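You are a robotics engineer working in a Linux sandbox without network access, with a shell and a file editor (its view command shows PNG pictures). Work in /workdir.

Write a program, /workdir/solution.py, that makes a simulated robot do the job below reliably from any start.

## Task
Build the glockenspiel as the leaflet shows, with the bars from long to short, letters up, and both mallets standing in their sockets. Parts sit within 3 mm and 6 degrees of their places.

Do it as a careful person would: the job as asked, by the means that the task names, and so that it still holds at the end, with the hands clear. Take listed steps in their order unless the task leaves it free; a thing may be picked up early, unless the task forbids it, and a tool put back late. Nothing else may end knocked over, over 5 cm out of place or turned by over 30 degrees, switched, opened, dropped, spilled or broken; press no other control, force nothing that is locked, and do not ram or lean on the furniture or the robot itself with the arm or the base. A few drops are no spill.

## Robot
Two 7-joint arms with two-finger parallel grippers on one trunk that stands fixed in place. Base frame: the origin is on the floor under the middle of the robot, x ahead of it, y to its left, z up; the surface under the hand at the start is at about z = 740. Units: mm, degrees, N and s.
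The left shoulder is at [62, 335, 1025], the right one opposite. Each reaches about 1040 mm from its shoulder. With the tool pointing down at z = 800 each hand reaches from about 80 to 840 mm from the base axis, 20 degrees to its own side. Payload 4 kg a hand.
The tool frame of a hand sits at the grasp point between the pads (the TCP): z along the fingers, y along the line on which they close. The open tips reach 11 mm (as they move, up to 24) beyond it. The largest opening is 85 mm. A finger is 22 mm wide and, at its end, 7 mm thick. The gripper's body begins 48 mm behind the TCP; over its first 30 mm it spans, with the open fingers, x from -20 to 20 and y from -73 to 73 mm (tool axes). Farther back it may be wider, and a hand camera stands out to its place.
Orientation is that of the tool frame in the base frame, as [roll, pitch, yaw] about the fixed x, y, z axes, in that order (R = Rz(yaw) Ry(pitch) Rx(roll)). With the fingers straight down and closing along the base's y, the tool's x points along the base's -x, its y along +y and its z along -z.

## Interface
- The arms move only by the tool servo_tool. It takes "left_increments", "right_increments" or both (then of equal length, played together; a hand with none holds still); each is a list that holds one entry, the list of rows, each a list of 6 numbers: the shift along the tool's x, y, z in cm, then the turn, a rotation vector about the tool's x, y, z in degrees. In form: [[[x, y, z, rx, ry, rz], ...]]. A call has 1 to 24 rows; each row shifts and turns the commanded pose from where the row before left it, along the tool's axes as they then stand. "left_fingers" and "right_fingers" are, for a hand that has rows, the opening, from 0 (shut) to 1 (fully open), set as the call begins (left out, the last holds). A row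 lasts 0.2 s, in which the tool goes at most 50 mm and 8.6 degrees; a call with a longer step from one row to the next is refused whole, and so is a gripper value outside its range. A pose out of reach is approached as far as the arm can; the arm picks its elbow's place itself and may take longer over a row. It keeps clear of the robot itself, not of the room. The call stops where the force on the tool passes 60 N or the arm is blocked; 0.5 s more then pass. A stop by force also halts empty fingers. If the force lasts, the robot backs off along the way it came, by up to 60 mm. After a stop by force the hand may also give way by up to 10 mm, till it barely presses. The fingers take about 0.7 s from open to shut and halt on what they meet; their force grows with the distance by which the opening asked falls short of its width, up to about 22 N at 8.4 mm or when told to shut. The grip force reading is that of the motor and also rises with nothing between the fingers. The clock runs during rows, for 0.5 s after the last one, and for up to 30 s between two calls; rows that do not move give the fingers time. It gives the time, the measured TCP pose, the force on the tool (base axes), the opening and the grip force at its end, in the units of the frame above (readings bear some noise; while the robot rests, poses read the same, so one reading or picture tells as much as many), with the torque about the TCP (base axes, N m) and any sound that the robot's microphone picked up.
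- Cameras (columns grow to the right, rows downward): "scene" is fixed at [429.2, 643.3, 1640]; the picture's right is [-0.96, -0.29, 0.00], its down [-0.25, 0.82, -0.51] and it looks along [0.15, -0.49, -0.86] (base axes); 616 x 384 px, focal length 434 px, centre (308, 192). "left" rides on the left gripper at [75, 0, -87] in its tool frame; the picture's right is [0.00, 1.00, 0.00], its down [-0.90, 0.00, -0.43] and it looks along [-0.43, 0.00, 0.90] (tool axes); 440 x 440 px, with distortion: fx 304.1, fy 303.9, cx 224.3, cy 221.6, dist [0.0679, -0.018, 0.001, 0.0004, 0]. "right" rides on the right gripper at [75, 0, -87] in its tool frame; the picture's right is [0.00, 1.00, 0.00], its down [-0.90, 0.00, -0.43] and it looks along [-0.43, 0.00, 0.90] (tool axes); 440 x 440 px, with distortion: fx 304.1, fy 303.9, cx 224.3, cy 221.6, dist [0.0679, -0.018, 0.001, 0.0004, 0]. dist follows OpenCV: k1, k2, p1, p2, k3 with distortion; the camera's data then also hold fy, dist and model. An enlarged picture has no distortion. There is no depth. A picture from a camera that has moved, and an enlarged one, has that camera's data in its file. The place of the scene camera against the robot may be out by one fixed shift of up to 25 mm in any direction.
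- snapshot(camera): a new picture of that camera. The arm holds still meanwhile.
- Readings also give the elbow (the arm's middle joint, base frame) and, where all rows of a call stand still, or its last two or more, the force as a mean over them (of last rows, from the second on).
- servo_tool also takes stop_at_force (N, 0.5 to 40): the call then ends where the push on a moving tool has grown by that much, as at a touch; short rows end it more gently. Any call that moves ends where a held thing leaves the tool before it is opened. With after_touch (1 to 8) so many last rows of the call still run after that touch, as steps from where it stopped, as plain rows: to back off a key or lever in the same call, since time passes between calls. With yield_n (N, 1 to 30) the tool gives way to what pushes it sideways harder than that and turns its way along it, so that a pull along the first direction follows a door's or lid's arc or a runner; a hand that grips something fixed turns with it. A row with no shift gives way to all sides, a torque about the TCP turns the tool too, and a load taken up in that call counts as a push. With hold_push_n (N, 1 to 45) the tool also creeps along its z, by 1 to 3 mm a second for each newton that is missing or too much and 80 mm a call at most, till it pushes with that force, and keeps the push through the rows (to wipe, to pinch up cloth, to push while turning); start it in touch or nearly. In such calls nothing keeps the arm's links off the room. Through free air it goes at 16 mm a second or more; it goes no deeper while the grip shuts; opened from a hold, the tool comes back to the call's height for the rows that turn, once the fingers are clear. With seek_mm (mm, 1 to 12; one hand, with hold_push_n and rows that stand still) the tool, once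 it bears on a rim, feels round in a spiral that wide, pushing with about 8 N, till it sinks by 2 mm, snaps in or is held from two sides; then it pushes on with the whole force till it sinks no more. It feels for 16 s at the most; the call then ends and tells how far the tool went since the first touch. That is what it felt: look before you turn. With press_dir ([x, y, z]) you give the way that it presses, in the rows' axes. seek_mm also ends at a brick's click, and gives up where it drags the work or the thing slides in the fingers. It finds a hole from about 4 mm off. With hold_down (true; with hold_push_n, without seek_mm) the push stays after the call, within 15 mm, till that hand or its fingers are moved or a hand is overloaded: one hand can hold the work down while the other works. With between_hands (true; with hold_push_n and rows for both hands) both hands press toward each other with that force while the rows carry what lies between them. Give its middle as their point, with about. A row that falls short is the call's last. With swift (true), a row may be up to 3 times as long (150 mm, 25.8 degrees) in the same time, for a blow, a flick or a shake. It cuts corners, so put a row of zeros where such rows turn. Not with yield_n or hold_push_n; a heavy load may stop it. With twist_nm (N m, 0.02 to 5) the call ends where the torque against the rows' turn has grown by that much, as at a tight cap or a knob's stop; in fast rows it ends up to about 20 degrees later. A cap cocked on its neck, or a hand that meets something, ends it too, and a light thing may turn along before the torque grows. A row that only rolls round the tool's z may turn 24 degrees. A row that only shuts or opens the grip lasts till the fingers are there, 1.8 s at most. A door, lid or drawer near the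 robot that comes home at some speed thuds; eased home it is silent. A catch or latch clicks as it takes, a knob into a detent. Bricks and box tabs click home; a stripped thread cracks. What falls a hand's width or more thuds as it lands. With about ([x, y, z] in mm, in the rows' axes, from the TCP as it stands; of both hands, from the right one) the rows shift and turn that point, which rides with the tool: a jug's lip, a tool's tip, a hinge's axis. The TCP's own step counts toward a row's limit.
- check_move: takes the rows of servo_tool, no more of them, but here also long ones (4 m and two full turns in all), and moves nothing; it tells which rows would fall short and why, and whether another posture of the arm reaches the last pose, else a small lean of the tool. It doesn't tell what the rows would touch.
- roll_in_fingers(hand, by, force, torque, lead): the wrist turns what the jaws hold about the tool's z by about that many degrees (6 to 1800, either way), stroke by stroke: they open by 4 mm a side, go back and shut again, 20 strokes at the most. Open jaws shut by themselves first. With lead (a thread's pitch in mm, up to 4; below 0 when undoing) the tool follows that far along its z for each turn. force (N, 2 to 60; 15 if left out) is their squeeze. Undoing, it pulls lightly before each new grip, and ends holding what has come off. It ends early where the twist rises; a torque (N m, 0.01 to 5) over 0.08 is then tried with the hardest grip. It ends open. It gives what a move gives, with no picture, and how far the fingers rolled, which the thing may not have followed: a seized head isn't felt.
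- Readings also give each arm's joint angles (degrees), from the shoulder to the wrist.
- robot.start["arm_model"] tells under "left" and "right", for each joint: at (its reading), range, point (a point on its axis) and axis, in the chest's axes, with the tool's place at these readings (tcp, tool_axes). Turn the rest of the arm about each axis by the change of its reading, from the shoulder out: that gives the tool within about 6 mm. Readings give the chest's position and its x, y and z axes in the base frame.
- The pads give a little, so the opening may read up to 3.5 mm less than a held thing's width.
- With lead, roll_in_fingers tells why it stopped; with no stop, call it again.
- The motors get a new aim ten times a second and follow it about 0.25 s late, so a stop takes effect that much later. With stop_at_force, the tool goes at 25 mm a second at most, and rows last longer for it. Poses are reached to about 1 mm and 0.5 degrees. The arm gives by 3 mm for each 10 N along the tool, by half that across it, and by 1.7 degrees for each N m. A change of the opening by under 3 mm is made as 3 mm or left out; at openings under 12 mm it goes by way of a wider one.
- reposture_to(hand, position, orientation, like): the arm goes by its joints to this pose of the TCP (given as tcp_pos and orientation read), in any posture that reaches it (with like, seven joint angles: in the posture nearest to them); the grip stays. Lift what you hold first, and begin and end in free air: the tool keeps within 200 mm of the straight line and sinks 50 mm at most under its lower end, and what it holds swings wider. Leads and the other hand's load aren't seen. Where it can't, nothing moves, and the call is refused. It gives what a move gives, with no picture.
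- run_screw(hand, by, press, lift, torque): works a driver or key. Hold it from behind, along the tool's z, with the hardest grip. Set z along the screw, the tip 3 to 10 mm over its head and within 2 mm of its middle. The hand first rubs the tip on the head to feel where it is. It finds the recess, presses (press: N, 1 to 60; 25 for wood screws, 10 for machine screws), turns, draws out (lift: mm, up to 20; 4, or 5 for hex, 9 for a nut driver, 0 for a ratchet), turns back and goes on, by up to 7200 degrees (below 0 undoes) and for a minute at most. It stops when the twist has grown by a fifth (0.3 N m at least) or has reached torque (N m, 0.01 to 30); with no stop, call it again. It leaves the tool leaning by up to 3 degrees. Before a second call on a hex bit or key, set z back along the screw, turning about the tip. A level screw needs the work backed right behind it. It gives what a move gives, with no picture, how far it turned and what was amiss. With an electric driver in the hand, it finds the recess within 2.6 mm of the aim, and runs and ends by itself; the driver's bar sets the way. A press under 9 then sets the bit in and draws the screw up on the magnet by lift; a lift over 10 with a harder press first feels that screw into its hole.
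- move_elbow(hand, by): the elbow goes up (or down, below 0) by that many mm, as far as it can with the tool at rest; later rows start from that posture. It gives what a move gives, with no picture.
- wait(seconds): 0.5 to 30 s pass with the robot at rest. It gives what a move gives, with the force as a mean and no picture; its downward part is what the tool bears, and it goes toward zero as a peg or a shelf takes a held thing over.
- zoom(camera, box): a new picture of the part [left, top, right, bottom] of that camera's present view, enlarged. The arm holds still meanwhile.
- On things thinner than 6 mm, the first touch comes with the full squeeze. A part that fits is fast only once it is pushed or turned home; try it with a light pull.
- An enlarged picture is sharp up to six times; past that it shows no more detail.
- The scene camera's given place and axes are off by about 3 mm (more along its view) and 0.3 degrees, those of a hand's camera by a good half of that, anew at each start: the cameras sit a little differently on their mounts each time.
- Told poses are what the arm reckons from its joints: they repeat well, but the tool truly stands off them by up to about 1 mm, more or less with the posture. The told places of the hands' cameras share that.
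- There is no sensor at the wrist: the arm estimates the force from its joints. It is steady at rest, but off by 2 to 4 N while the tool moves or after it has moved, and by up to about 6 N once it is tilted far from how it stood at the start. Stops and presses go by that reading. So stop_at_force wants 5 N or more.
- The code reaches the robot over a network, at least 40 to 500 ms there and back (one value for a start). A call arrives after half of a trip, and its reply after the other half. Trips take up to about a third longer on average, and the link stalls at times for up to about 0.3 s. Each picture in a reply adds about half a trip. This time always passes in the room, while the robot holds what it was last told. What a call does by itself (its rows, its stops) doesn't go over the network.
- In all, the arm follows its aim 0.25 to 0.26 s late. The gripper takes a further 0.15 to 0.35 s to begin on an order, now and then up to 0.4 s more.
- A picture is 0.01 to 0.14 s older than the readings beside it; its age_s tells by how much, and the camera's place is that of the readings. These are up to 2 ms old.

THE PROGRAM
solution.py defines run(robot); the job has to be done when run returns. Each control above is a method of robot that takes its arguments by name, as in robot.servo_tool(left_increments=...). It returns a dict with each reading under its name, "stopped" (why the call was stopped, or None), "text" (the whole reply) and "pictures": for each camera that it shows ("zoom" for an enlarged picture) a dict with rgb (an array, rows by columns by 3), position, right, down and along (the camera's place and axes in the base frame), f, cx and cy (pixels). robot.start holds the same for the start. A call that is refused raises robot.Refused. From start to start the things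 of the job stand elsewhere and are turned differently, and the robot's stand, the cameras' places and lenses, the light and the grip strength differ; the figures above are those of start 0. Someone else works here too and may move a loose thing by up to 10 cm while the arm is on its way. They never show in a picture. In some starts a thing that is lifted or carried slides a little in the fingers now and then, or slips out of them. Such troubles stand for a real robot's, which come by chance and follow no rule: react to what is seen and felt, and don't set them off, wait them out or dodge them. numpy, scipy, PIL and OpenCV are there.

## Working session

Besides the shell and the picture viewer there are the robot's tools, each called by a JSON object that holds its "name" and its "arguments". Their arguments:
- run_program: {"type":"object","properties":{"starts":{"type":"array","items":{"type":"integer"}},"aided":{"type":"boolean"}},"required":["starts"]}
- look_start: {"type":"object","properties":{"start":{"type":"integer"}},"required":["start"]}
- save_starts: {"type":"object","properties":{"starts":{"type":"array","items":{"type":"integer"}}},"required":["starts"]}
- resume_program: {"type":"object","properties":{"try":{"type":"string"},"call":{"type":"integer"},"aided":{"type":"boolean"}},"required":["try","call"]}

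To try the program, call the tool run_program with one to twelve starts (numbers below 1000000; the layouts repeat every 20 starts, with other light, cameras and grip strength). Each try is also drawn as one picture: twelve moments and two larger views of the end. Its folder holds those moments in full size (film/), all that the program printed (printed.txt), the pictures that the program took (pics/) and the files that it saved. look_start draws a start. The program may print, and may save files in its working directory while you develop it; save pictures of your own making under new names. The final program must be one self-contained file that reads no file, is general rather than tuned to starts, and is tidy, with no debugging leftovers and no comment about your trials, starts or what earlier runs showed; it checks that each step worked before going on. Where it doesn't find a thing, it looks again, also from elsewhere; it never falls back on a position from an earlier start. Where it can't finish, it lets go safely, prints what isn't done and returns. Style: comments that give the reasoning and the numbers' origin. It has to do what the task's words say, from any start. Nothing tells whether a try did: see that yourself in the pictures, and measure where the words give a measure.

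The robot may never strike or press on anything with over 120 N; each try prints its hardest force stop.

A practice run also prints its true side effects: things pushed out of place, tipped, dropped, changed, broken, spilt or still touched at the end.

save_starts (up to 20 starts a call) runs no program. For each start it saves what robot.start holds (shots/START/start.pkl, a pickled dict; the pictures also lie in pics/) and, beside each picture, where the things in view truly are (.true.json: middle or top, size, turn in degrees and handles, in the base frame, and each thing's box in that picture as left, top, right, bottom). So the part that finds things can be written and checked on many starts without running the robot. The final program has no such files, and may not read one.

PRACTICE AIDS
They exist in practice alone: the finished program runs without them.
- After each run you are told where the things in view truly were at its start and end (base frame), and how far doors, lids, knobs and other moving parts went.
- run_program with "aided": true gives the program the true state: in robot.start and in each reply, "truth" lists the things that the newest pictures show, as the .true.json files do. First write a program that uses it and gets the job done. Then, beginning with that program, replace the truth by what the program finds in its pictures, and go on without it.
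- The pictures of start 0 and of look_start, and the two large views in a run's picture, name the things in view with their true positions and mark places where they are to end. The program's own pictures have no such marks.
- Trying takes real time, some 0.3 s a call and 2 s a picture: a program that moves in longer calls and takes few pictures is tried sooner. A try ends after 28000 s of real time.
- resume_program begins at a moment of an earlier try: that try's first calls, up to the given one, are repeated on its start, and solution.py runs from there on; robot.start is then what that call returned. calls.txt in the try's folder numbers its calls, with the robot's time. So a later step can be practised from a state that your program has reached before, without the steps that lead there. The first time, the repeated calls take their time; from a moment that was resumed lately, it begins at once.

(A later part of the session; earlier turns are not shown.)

```bash
cd /workdir && md5sum solution.py && cat > tmp/e46.txt <<'EOF'
110|499 -62 96|493 -63 551 -57|535 -181 533 -157 529 -133 527 -108 525 -85 522 -59 520 -36 517 -11 514 14 512 38 509 62|431 61 436 17
111|437 48 120|432 45 482 74|518 -47 507 -26 494 -5 482 17 470 37 457 58 446 80 433 101 421 123 409 144 396 166|345 93 323 132
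112|502 -58 -2|502 -52 500 -110|379 -77 403 -78 428 -78 453 -79 477 -81 501 -81 526 -82 550 -83 575 -83 599 -84 624 -85|634 -10 589 -8
113|374 -61 -121|380 -65 330 -35|419 54 406 34 394 13 380 -7 368 -29 354 -50 343 -71 330 -92 317 -113 304 -133 291 -155|377 -163 354 -200
114|632 -31 -170|633 -38 623 19|749 12 725 8 701 4 677 0 653 -5 628 -9 605 -14 580 -18 556 -23 531 -27 508 -31|559 -99 513 -108
115|572 -9 180|572 -16 572 42|694 13 670 13 646 13 621 13 597 13 572 13 548 13 523 13 498 13 474 13 449 13|487 -63 442 -63
116|521 -25 -154|524 -31 499 21|622 48 600 38 578 27 556 17 534 6 512 -5 489 -16 468 -26 446 -37 424 -49 402 -59|471 -111 428 -132
117|495 125 -6|496 132 490 74|371 116 396 114 420 111 444 109 468 106 493 103 517 100 542 97 566 94 590 92 615 89|629 165 584 171
118|453 -58 -180|453 -6 453 -64|576 -36 551 -36 527 -36 502 -36 477 -35 453 -36 429 -35 403 -35 380 -36 355 -36 331 -36|321 -112 369 -112
119|574 -78 151|571 -84 599 -33|671 -106 650 -95 628 -83 607 -71 585 -59 564 -47 543 -35 522 -23 500 -11 478 2|472 -87 435 -63
120|613 57 -40|617 62 580 17|506 118 581 55 599 39 618 24 636 8 655 -8 674 -24 693 -39|747 14 715 46
121|556 -58 -24|535 -105 558 -52|435 -29 457 -39 480 -49 502 -58 524 -69 547 -78 569 -88 592 -98 614 -108 637 -118 659 -127|656 -43 698 -57
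EOF
cat tmp/off.py; python3 tmp/off.py tmp/e46.txt; ls runs | tail -14
```

```text
83c2e65a80d78a45ce45998a205089bc  solution.py
# off.py: offsets of bars and mallets against a frame pose fitted to all listed parts
import numpy as np
from scipy.optimize import least_squares
def R(a): a=np.radians(a); return np.array([[np.cos(a),-np.sin(a)],[np.sin(a),np.cos(a)]])
def go(name,fr,rails,bars,mal):
    def res(p):
        r=[(p[:2]+R(p[2])@(0,22.6)-fr[:2])]
        for q in rails: r.append(min((p[:2]+R(p[2])@(0,s*28.98)-q for s in(1,-1)),key=np.linalg.norm))
        for q in bars:
            l=R(-p[2])@(np.array(q)-p[:2]); r.append(l-(np.round(l[0]/24.5)*24.5,0))
        return np.r_[np.concatenate(r),(p[2]-fr[2])*1.5]
    p=least_squares(res,np.r_[np.array(fr[:2])-R(fr[2])@(0,22.6),fr[2]]).x
    b=res(p)[:-1].reshape(-1,2)
    m=[min((R(-p[2])@(np.array(q)-p[:2])-(x,77.5) for x in(85.15,129.85)),key=np.linalg.norm) for q in mal]
    print(name,'bars',len(bars),'worst %.1f'%np.linalg.norm(b,axis=1).max(),'mallets',*['(%.1f %.1f)=%.1f'%(*v,np.linalg.norm(v)) for v in m]); return m
def pairs(s): return np.array(s.split(),float).reshape(-1,2)
if __name__=='__main__':
    import sys; M=[]
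    for l in open(sys.argv[1]):
        n,f,r,b,m=l.split('|'); M+=go(n,np.array(f.split(),float),pairs(r),pairs(b),pairs(m))
    M=np.array(M);print('mean',M.mean(0),'rms',np.sqrt((M**2).sum(1).mean()))
110 bars 11 worst 1.0 mallets (-0.3 0.3)=0.4 (0.2 -0.0)=0.2
111 bars 11 worst 1.1 mallets (0.3 3.1)=3.1 (0.4 2.7)=2.7
112 bars 11 worst 0.9 mallets (0.4 -2.2)=2.2 (0.1 -1.7)=1.7
113 bars 11 worst 1.1 mallets (0.1 0.1)=0.1 (-1.1 -0.4)=1.1
114 bars 11 worst 1.0 mallets (-1.0 -1.6)=1.9 (1.2 -0.9)=1.5
115 bars 11 worst 0.6 mallets (-0.1 -1.5)=1.5 (0.2 -1.5)=1.5
116 bars 11 worst 1.0 mallets (-2.0 -0.2)=2.0 (1.1 -0.2)=1.2
117 bars 11 worst 0.7 mallets (-1.5 -0.5)=1.6 (-2.2 0.4)=2.3
118 bars 11 worst 1.2 mallets (2.2 -1.0)=2.4 (-1.1 -1.0)=1.5
119 bars 10 worst 1.0 mallets (-0.0 2.6)=2.6 (-0.7 -0.3)=0.8
120 bars 8 worst 0.8 mallets (-0.2 -1.7)=1.7 (-0.6 2.2)=2.3
121 bars 11 worst 0.7 mallets (0.6 -1.3)=1.4 (-0.0 2.8)=2.8
mean [-0.17678027 -0.06874106] rms 1.8553316814957044
045_start98
045_start99
046_start110
046_start111
046_start112
046_start113
046_start114
046_start115
046_start116
046_start117
046_start118
046_start119
046_start120
046_start121
```

```bash
cd /workdir && ls runs/046_start119 runs/046_start119/film runs/046_start119/pics | head -60; ls runs/046_start119/pics | tail -8; ls runs/046_start120/pics | tail -8; ls runs/046_start111/pics | tail -8
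```

```text
runs/046_start119:
calls.txt
film
film.png
pics
printed.txt
solution.py

runs/046_start119/film:
00_0s.png
01_30s.png
02_85s.png
03_135s.png
04_206s.png
05_248s.png
06_308s.png
07_365s.png
08_456s.png
09_533s.png
10_670s.png
11_758s.png

runs/046_start119/pics:
000_left.json
000_left.png
000_right.json
000_right.png
000_scene.json
000_scene.png
006_left.json
006_left.png
010_right.json
010_right.png
013_right.json
013_right.png
020_right.json
020_right.png
023_right.json
023_right.png
032_right.json
032_right.png
034_right.json
034_right.png
039_right.json
039_right.png
042_right.json
042_right.png
044_right.json
044_right.png
047_right.json
047_right.png
049_right.json
049_right.png
052_right.json
052_right.png
054_right.json
054_right.png
057_right.json
057_right.png
059_right.json
409_right.json
409_right.png
410_zoom.json
410_zoom.png
414_right.json
414_right.png
415_zoom.json
415_zoom.png
383_right.json
383_right.png
384_zoom.json
384_zoom.png
392_right.json
392_right.png
393_zoom.json
393_zoom.png
389_right.json
389_right.png
390_zoom.json
390_zoom.png
394_right.json
394_right.png
395_zoom.json
395_zoom.png
```

View /workdir/runs/046_start120/film.png

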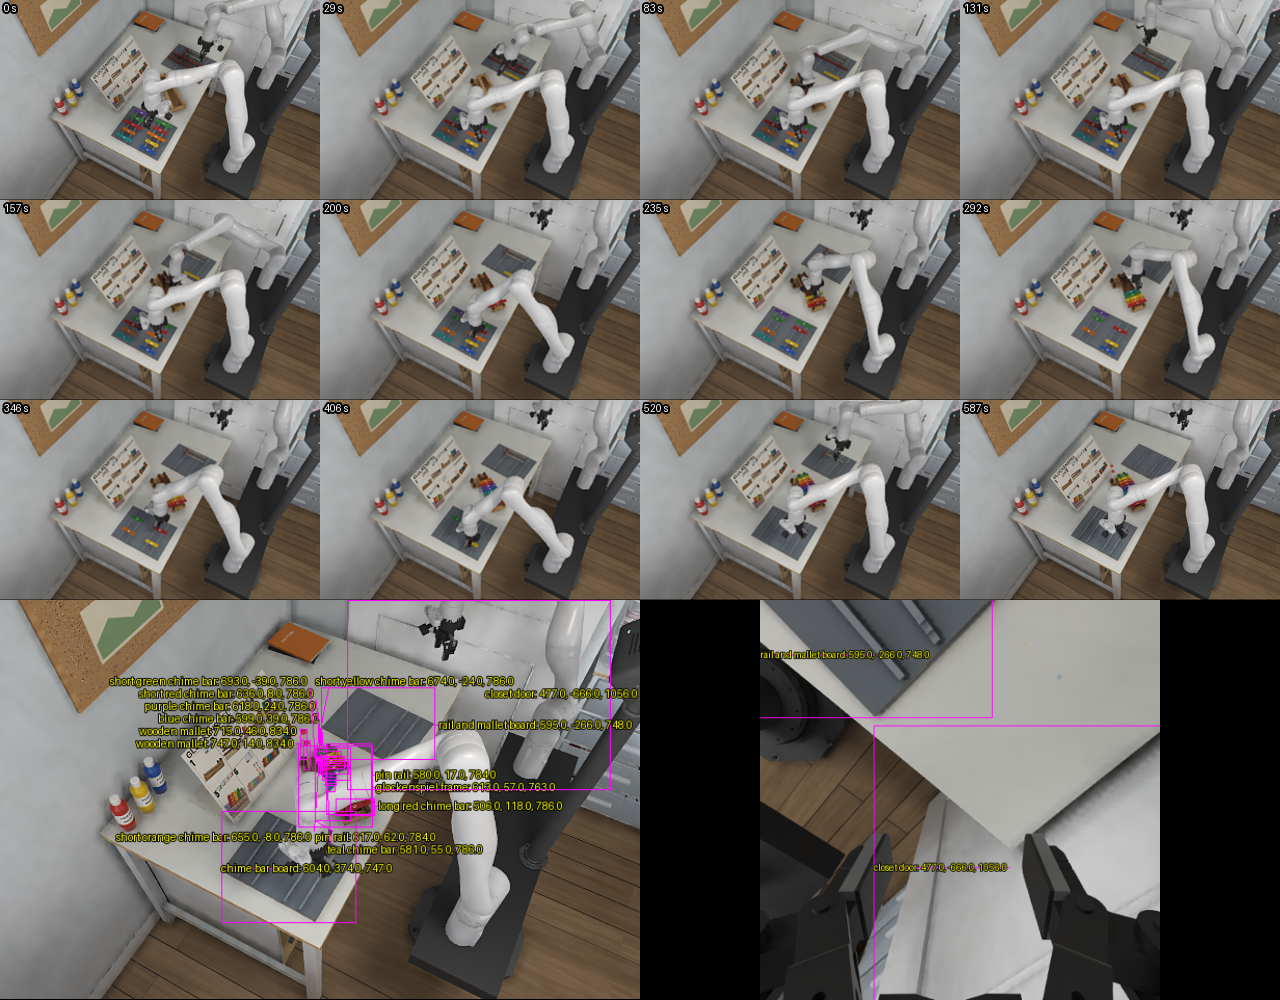

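```bash
cd /workdir && for s in 119 120; do echo $s; ls runs/046_start$s/pics/*.png | tail -22 | xargs -n1 basename | tr '\n' ' '; echo; done; cat tmp/mt.py; grep -n "def inspect\|def check\|def run\|def build\|def verify" solution.py
```

```text
119
327_left.png 334_left.png 338_left.png 340_left.png 347_left.png 349_left.png 356_left.png 360_left.png 363_right.png 370_right.png 372_right.png 381_right.png 382_zoom.png 386_right.png 387_zoom.png 390_right.png 396_right.png 399_right.png 409_right.png 410_zoom.png 414_right.png 415_zoom.png 
120
315_left.png 319_left.png 323_right.png 329_right.png 331_right.png 341_right.png 342_zoom.png 349_right.png 350_zoom.png 352_right.png 355_right.png 357_right.png 359_right.png 361_right.png 363_right.png 366_right.png 372_right.png 375_right.png 383_right.png 384_zoom.png 392_right.png 393_zoom.png 
import cv2,numpy as np,sys
# mt.py out cols size files...
out,cols,size=sys.argv[1],int(sys.argv[2]),int(sys.argv[3])
ims=[]
for f in sys.argv[4:]:
    i=cv2.imread(f); s=size/max(i.shape[:2]); i=cv2.resize(i,None,fx=s,fy=s,interpolation=cv2.INTER_AREA if s<1 else cv2.INTER_CUBIC)
    cv2.putText(i,f.split('/')[-1][:-4],(3,14),0,.5,(0,255,255),1); ims.append(i)
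H=max(i.shape[0] for i in ims)
ims=[cv2.copyMakeBorder(i,0,H-i.shape[0],0,size-i.shape[1],0) for i in ims]
while len(ims)%cols: ims.append(np.zeros_like(ims[0]))
cv2.imwrite(out,np.vstack([np.hstack(ims[k:k+cols]) for k in range(0,len(ims),cols)]))
928:    def check_load(self):
1263:    def inspect(self, arm, part, at, hold):
1325:    def check_hold(self, arm):
1711:    def build(self):
1736:def run(robot):
```

```bash
cd /workdir && sed -n 1660,1740p solution.py; python3 tmp/mt.py tmp/a.png 4 440 runs/046_start119/pics/{360_left,386_right,409_right,414_right}.png runs/046_start120/pics/{319_left,349_right,383_right,392_right}.png
```

```text
        """Tells whether the part got onto its seat."""
        self.last_seen, self.rest, self.refuted, self.hindrances = None, None, [], 0
        if not any(type(other) is type(part) for other, _ in self.frame.fitted):
            self.homes = []
        searches = 0
        for attempt in range(18):
            try:
                if self.active and self.active.load:
                    raise Setback(f'the {part.name} is still in hand')
                if not self.fetch(part, seat, attempt):
                    continue
                if not any(self.insert(self.active, part, seat, k) for k in range(4)):
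                    raise Setback(f'the {part.name} does not go on')
                if not self.seated(self.active, part, seat):
                    raise Setback(f'the {part.name} does not sit right')
                self.frame.fitted.append((part, seat))
                return True
            except Setback as setback:
                self.clear_up(setback)
                self.hindrances += isinstance(setback, Hindered)
                searches += isinstance(setback, Missing)
                if searches == 2:
                    break
        return False

    def clear_up(self, setback):
        """After a setback: lays back what is still held, and looks whether the frame has moved."""
        print(setback)
        arm = self.active
        if arm is None:
            return
        rest, self.rest = self.rest, None
        try:
            if arm.load:
                self.set_aside(arm, [] if rest is None else [rest])
            elif arm.opening < 25:      # shut on nothing, or on something unforeseen: look for the part round here
                self.last_seen = arm.tool
                arm.grip(arm.opening + 10)
            if found := self.spot([[picture] for picture in self.survey(*self.frame_at[:2, 3])], [self.frame]):
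                self.frame_at = found[1]
        except Setback as another:
            print(another)
            self.park(arm)

    def withdraw(self):
        """Lets go of what is still held, and takes the hand away."""
        if self.active.load:
            with tolerated():
                self.put_back(self.active)
        self.park(self.active)

    def build(self):
        for arm in self.arms:
            self.park(arm)
        for picture, shape in product(self.sights, (Rail(), Bar(0), Bar(4), Bar(6))):     # the rails and the back row
            for _, at in locate(picture, shape, 2):
                self.note_extent(shape, at)
        try:
            self.find_frame()
        except Setback as setback:
            print(f'Nothing is built: {setback}')
            return
        for arm in self.arms:
            self.gauge(arm)
        # The mallets lie on the right.  The socket that is farther from there comes first, to stay out of the way.
        sockets = sorted((pose(x, y, SOCKET_TOP - SOCKET_DEPTH - Mallet.tip[0], pitch=-90) for x, y in SOCKETS),
                         key=lambda seat: -np.linalg.norm((self.frame_at @ seat)[:2, 3] - (400, -400)))
        steps = ([(Rail(), seat) for seat in Rail.seats] + [(Bar(k), Bar(k).seat) for k in range(11)]
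                 + [(Mallet(), seat) for seat in sockets])
        for part, seat in steps[len(self.frame.fitted):]:
            if not self.put_on(part, seat):
                break
        left = [part.name for part, _ in steps[len(self.frame.fitted):]]
        print('Not put on: ' + ', '.join(left) if left else 'The glockenspiel is built.')


def run(robot):
    builder = Builder(robot)
    builder.build()
    if builder.active:
        builder.withdraw()
```

View /workdir/tmp/a.png

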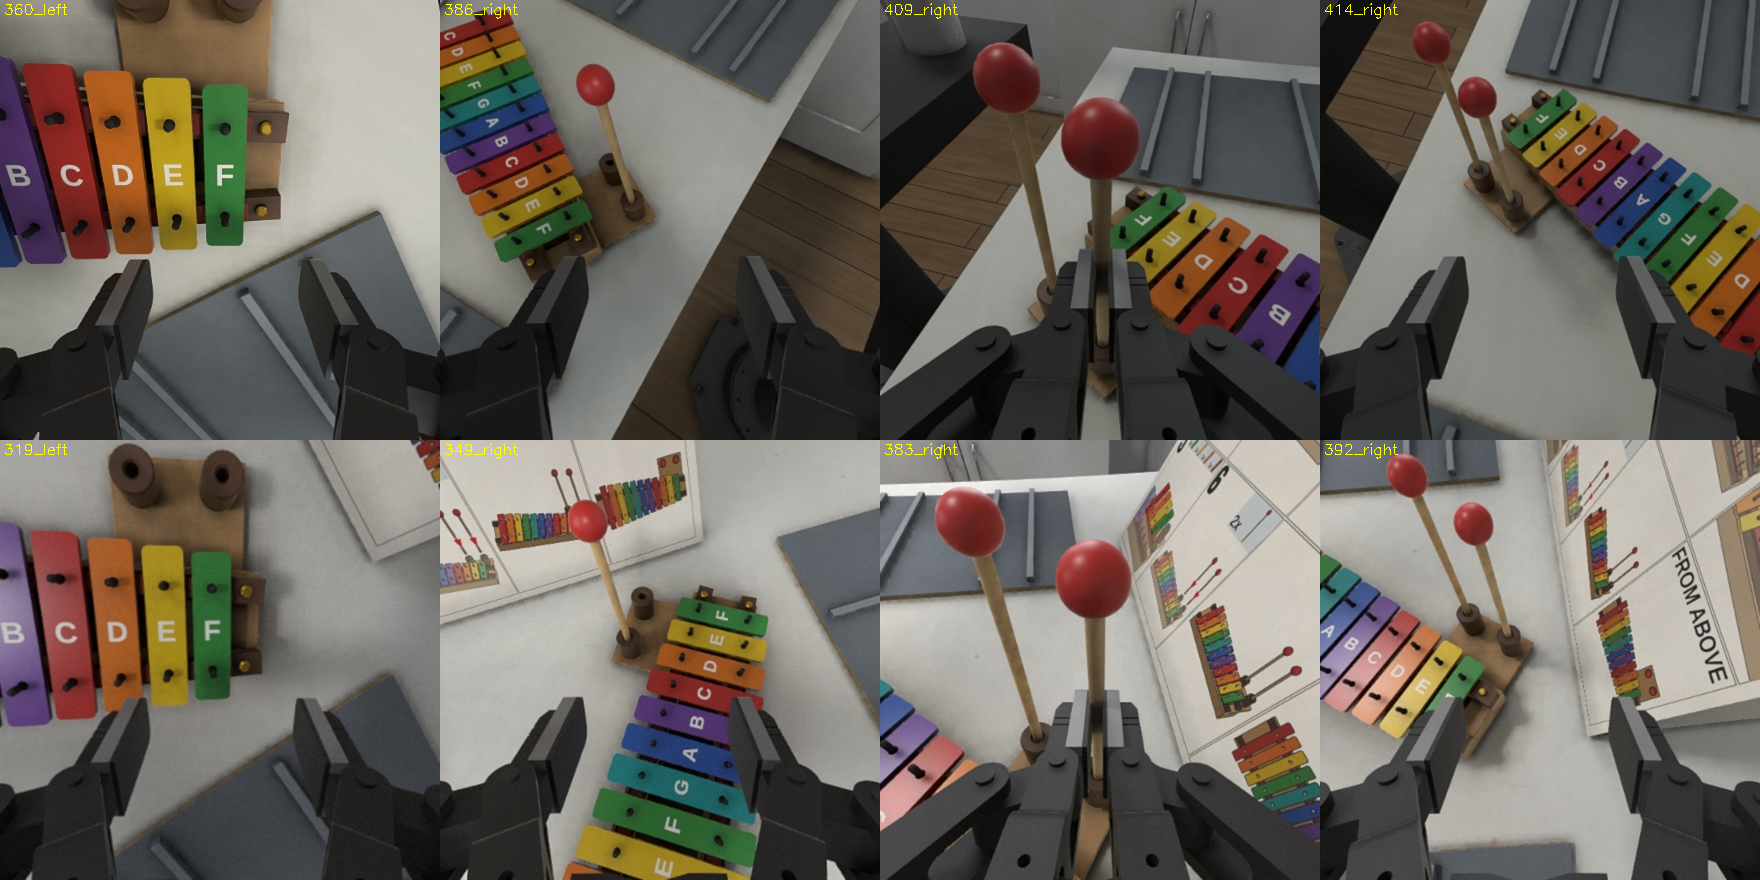

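```bash
cd /workdir && cat runs/046_start117/printed.txt; sed -n 1,110p runs/046_start117/calls.txt | cut -c1-150; ls runs/046_start117/pics/*.png | head -40 | xargs -n1 basename | tr '\n' ' '; echo;  ls runs/046_start120/pics/*.png | sed -n 30,70p | xargs -n1 basename | tr '\n' ' '
```

```text
the pin rail no longer lies where it was seen
the pin rail does not sit right
the 85 mm yellow bar no longer lies where it was seen
The glockenspiel is built.
1 3.6 s servo_tool
2 8.2 s servo_tool
3 22.2 s servo_tool
4 22.2 s snapshot
5 25.3 s servo_tool
6 28.9 s servo_tool
7 29.0 s snapshot
8 62.3 s servo_tool
9 62.4 s snapshot
10 63.9 s servo_tool
11 65.7 s servo_tool
12 67.7 s servo_tool
13 69.1 s servo_tool
14 70.1 s servo_tool
15 70.2 s snapshot
16 73.4 s servo_tool
17 73.5 s snapshot
18 75.1 s servo_tool
19 75.9 s servo_tool
20 76.7 s servo_tool
21 77.5 s servo_tool
22 78.3 s servo_tool
23 79.1 s servo_tool
24 83.3 s servo_tool
25 88.7 s servo_tool
26 88.8 s snapshot
27 94.5 s servo_tool
28 94.6 s snapshot
29 100.1 s servo_tool
30 100.2 s snapshot
31 102.8 s servo_tool
32 102.8 s snapshot
33 104.3 s servo_tool
34 105.1 s servo_tool
35 106.3 s servo_tool
36 106.4 s snapshot
37 139.8 s servo_tool
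38 139.9 s snapshot
39 144.0 s servo_tool
40 144.1 s snapshot
41 149.1 s servo_tool
42 149.2 s snapshot
43 150.8 s servo_tool
44 150.9 s snapshot
45 171.2 s servo_tool
46 174.3 s servo_tool
47 174.4 s snapshot
48 176.2 s servo_tool
49 176.3 s snapshot
50 185.9 s servo_tool
51 189.1 s servo_tool
52 189.2 s snapshot
53 190.6 s servo_tool
54 192.4 s servo_tool
55 194.4 s servo_tool
56 195.8 s servo_tool
57 196.8 s servo_tool
58 198.2 s servo_tool
59 200.0 s servo_tool
60 202.2 s servo_tool
61 203.9 s servo_tool
62 204.7 s servo_tool
63 208.1 s servo_tool
64 208.2 s snapshot
65 209.7 s servo_tool
66 211.5 s servo_tool
67 213.5 s servo_tool
68 214.7 s servo_tool
69 215.7 s servo_tool
70 215.8 s snapshot
71 219.1 s servo_tool
72 219.2 s snapshot
73 220.8 s servo_tool
74 221.6 s servo_tool
75 222.4 s servo_tool
76 223.2 s servo_tool
77 227.4 s servo_tool
78 232.8 s servo_tool
79 232.9 s snapshot
80 235.3 s servo_tool
81 235.4 s snapshot
82 236.3 s servo_tool
83 237.3 s servo_tool
84 237.5 s snapshot
85 243.0 s servo_tool
86 248.4 s servo_tool
87 251.2 s servo_tool
88 252.9 s servo_tool
89 254.4 s wait
90 255.2 s servo_tool
91 256.8 s wait
92 257.6 s servo_tool
93 258.8 s servo_tool
94 258.9 s snapshot
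95 260.1 s servo_tool
96 260.1 s snapshot
97 262.3 s servo_tool
98 262.4 s snapshot
99 265.9 s servo_tool
100 266.0 s snapshot
101 268.2 s servo_tool
102 268.3 s snapshot
103 273.5 s servo_tool
104 273.6 s snapshot
105 275.2 s servo_tool
106 275.3 s snapshot
107 297.5 s servo_tool
108 297.6 s snapshot
109 299.2 s servo_tool
110 299.3 s snapshot
000_left.png 000_right.png 000_scene.png 006_left.png 010_right.png 013_right.png 020_right.png 023_right.png 034_right.png 037_right.png 040_right.png 042_right.png 047_right.png 050_right.png 052_right.png 055_right.png 057_right.png 061_right.png 063_right.png 067_right.png 081_right.png 087_right.png 090_right.png 098_right.png 100_right.png 103_right.png 114_right.png 116_right.png 119_right.png 121_right.png 123_right.png 125_right.png 127_right.png 130_right.png 132_right.png 134_right.png 141_right.png 148_right.png 155_right.png 157_right.png 
126_left.png 134_left.png 138_left.png 140_left.png 147_left.png 149_left.png 156_left.png 161_left.png 163_left.png 170_left.png 172_left.png 180_left.png 185_left.png 187_left.png 193_left.png 196_left.png 203_left.png 207_left.png 209_left.png 216_left.png 218_left.png 225_left.png 229_left.png 232_left.png 238_left.png 240_left.png 247_left.png 252_left.png 254_left.png 260_left.png 263_left.png 270_left.png 274_left.png 276_left.png 283_left.png 285_left.png 292_left.png 296_left.png 299_left.png 305_left.png 307_left.png 
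```

```bash
cd /workdir && python3 tmp/mt.py tmp/a.png 5 350 runs/046_start117/pics/{010,013,020,023,034,037,040,042,047,050,052,055,057,061,063,067,081,087}_right.png runs/046_start120/pics/{161,185}_left.png
```

```text
(no output)
```

View /workdir/tmp/a.png

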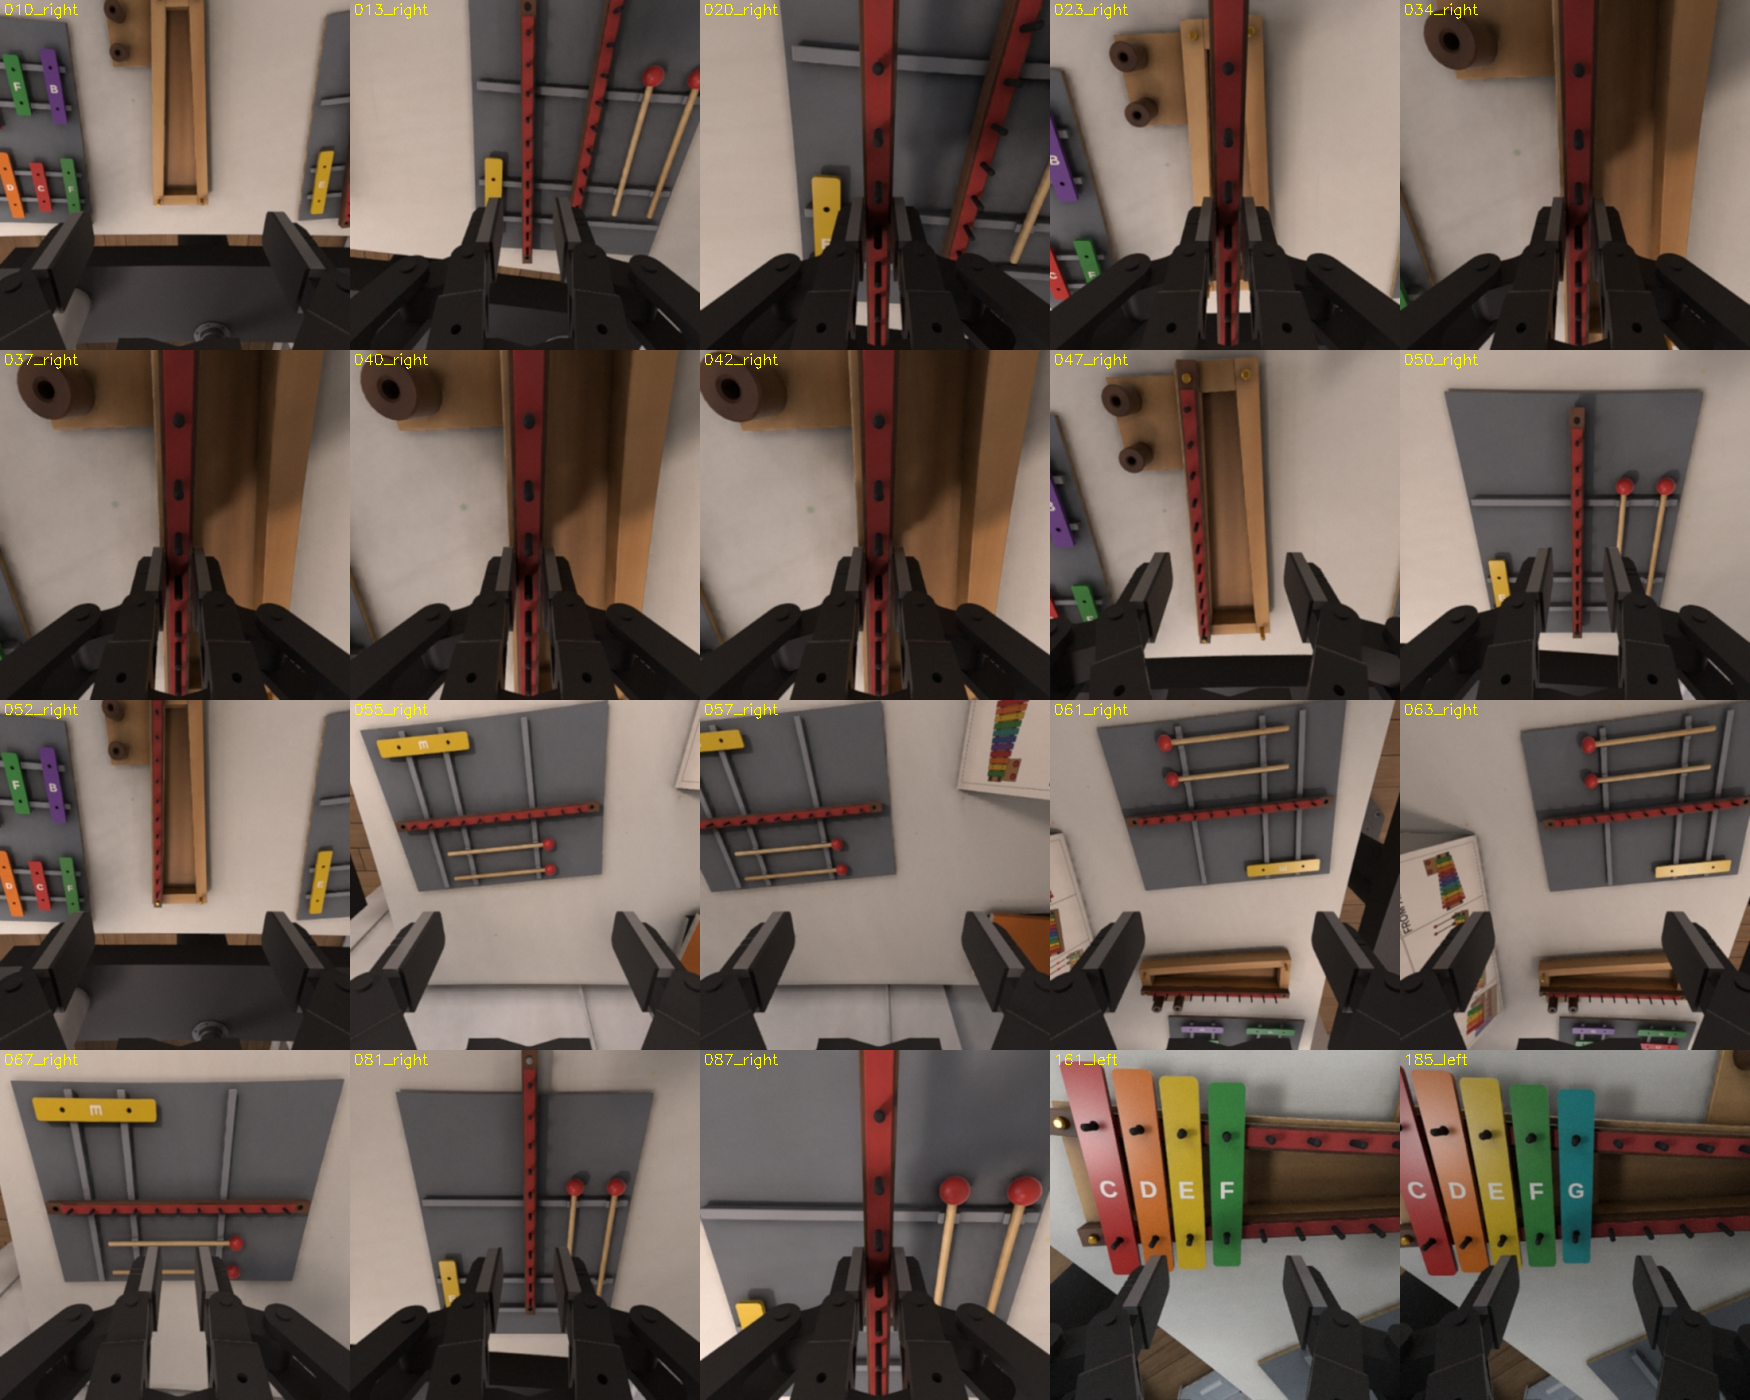

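```bash
cd /workdir && ls runs/046_start117/pics/*.png | sed -n 22,50p | xargs -n1 basename | tr '\n' ' '; python3 tmp/mt.py tmp/a.png 5 350 $(ls runs/046_start117/pics/*.png | sed -n 23,47p)
```

```text
087_right.png 090_right.png 098_right.png 100_right.png 103_right.png 114_right.png 116_right.png 119_right.png 121_right.png 123_right.png 125_right.png 127_right.png 130_right.png 132_right.png 134_right.png 141_right.png 148_right.png 155_right.png 157_right.png 165_right.png 167_right.png 171_right.png 175_left.png 181_left.png 183_left.png 191_left.png 195_left.png 197_left.png 203_left.png 
```

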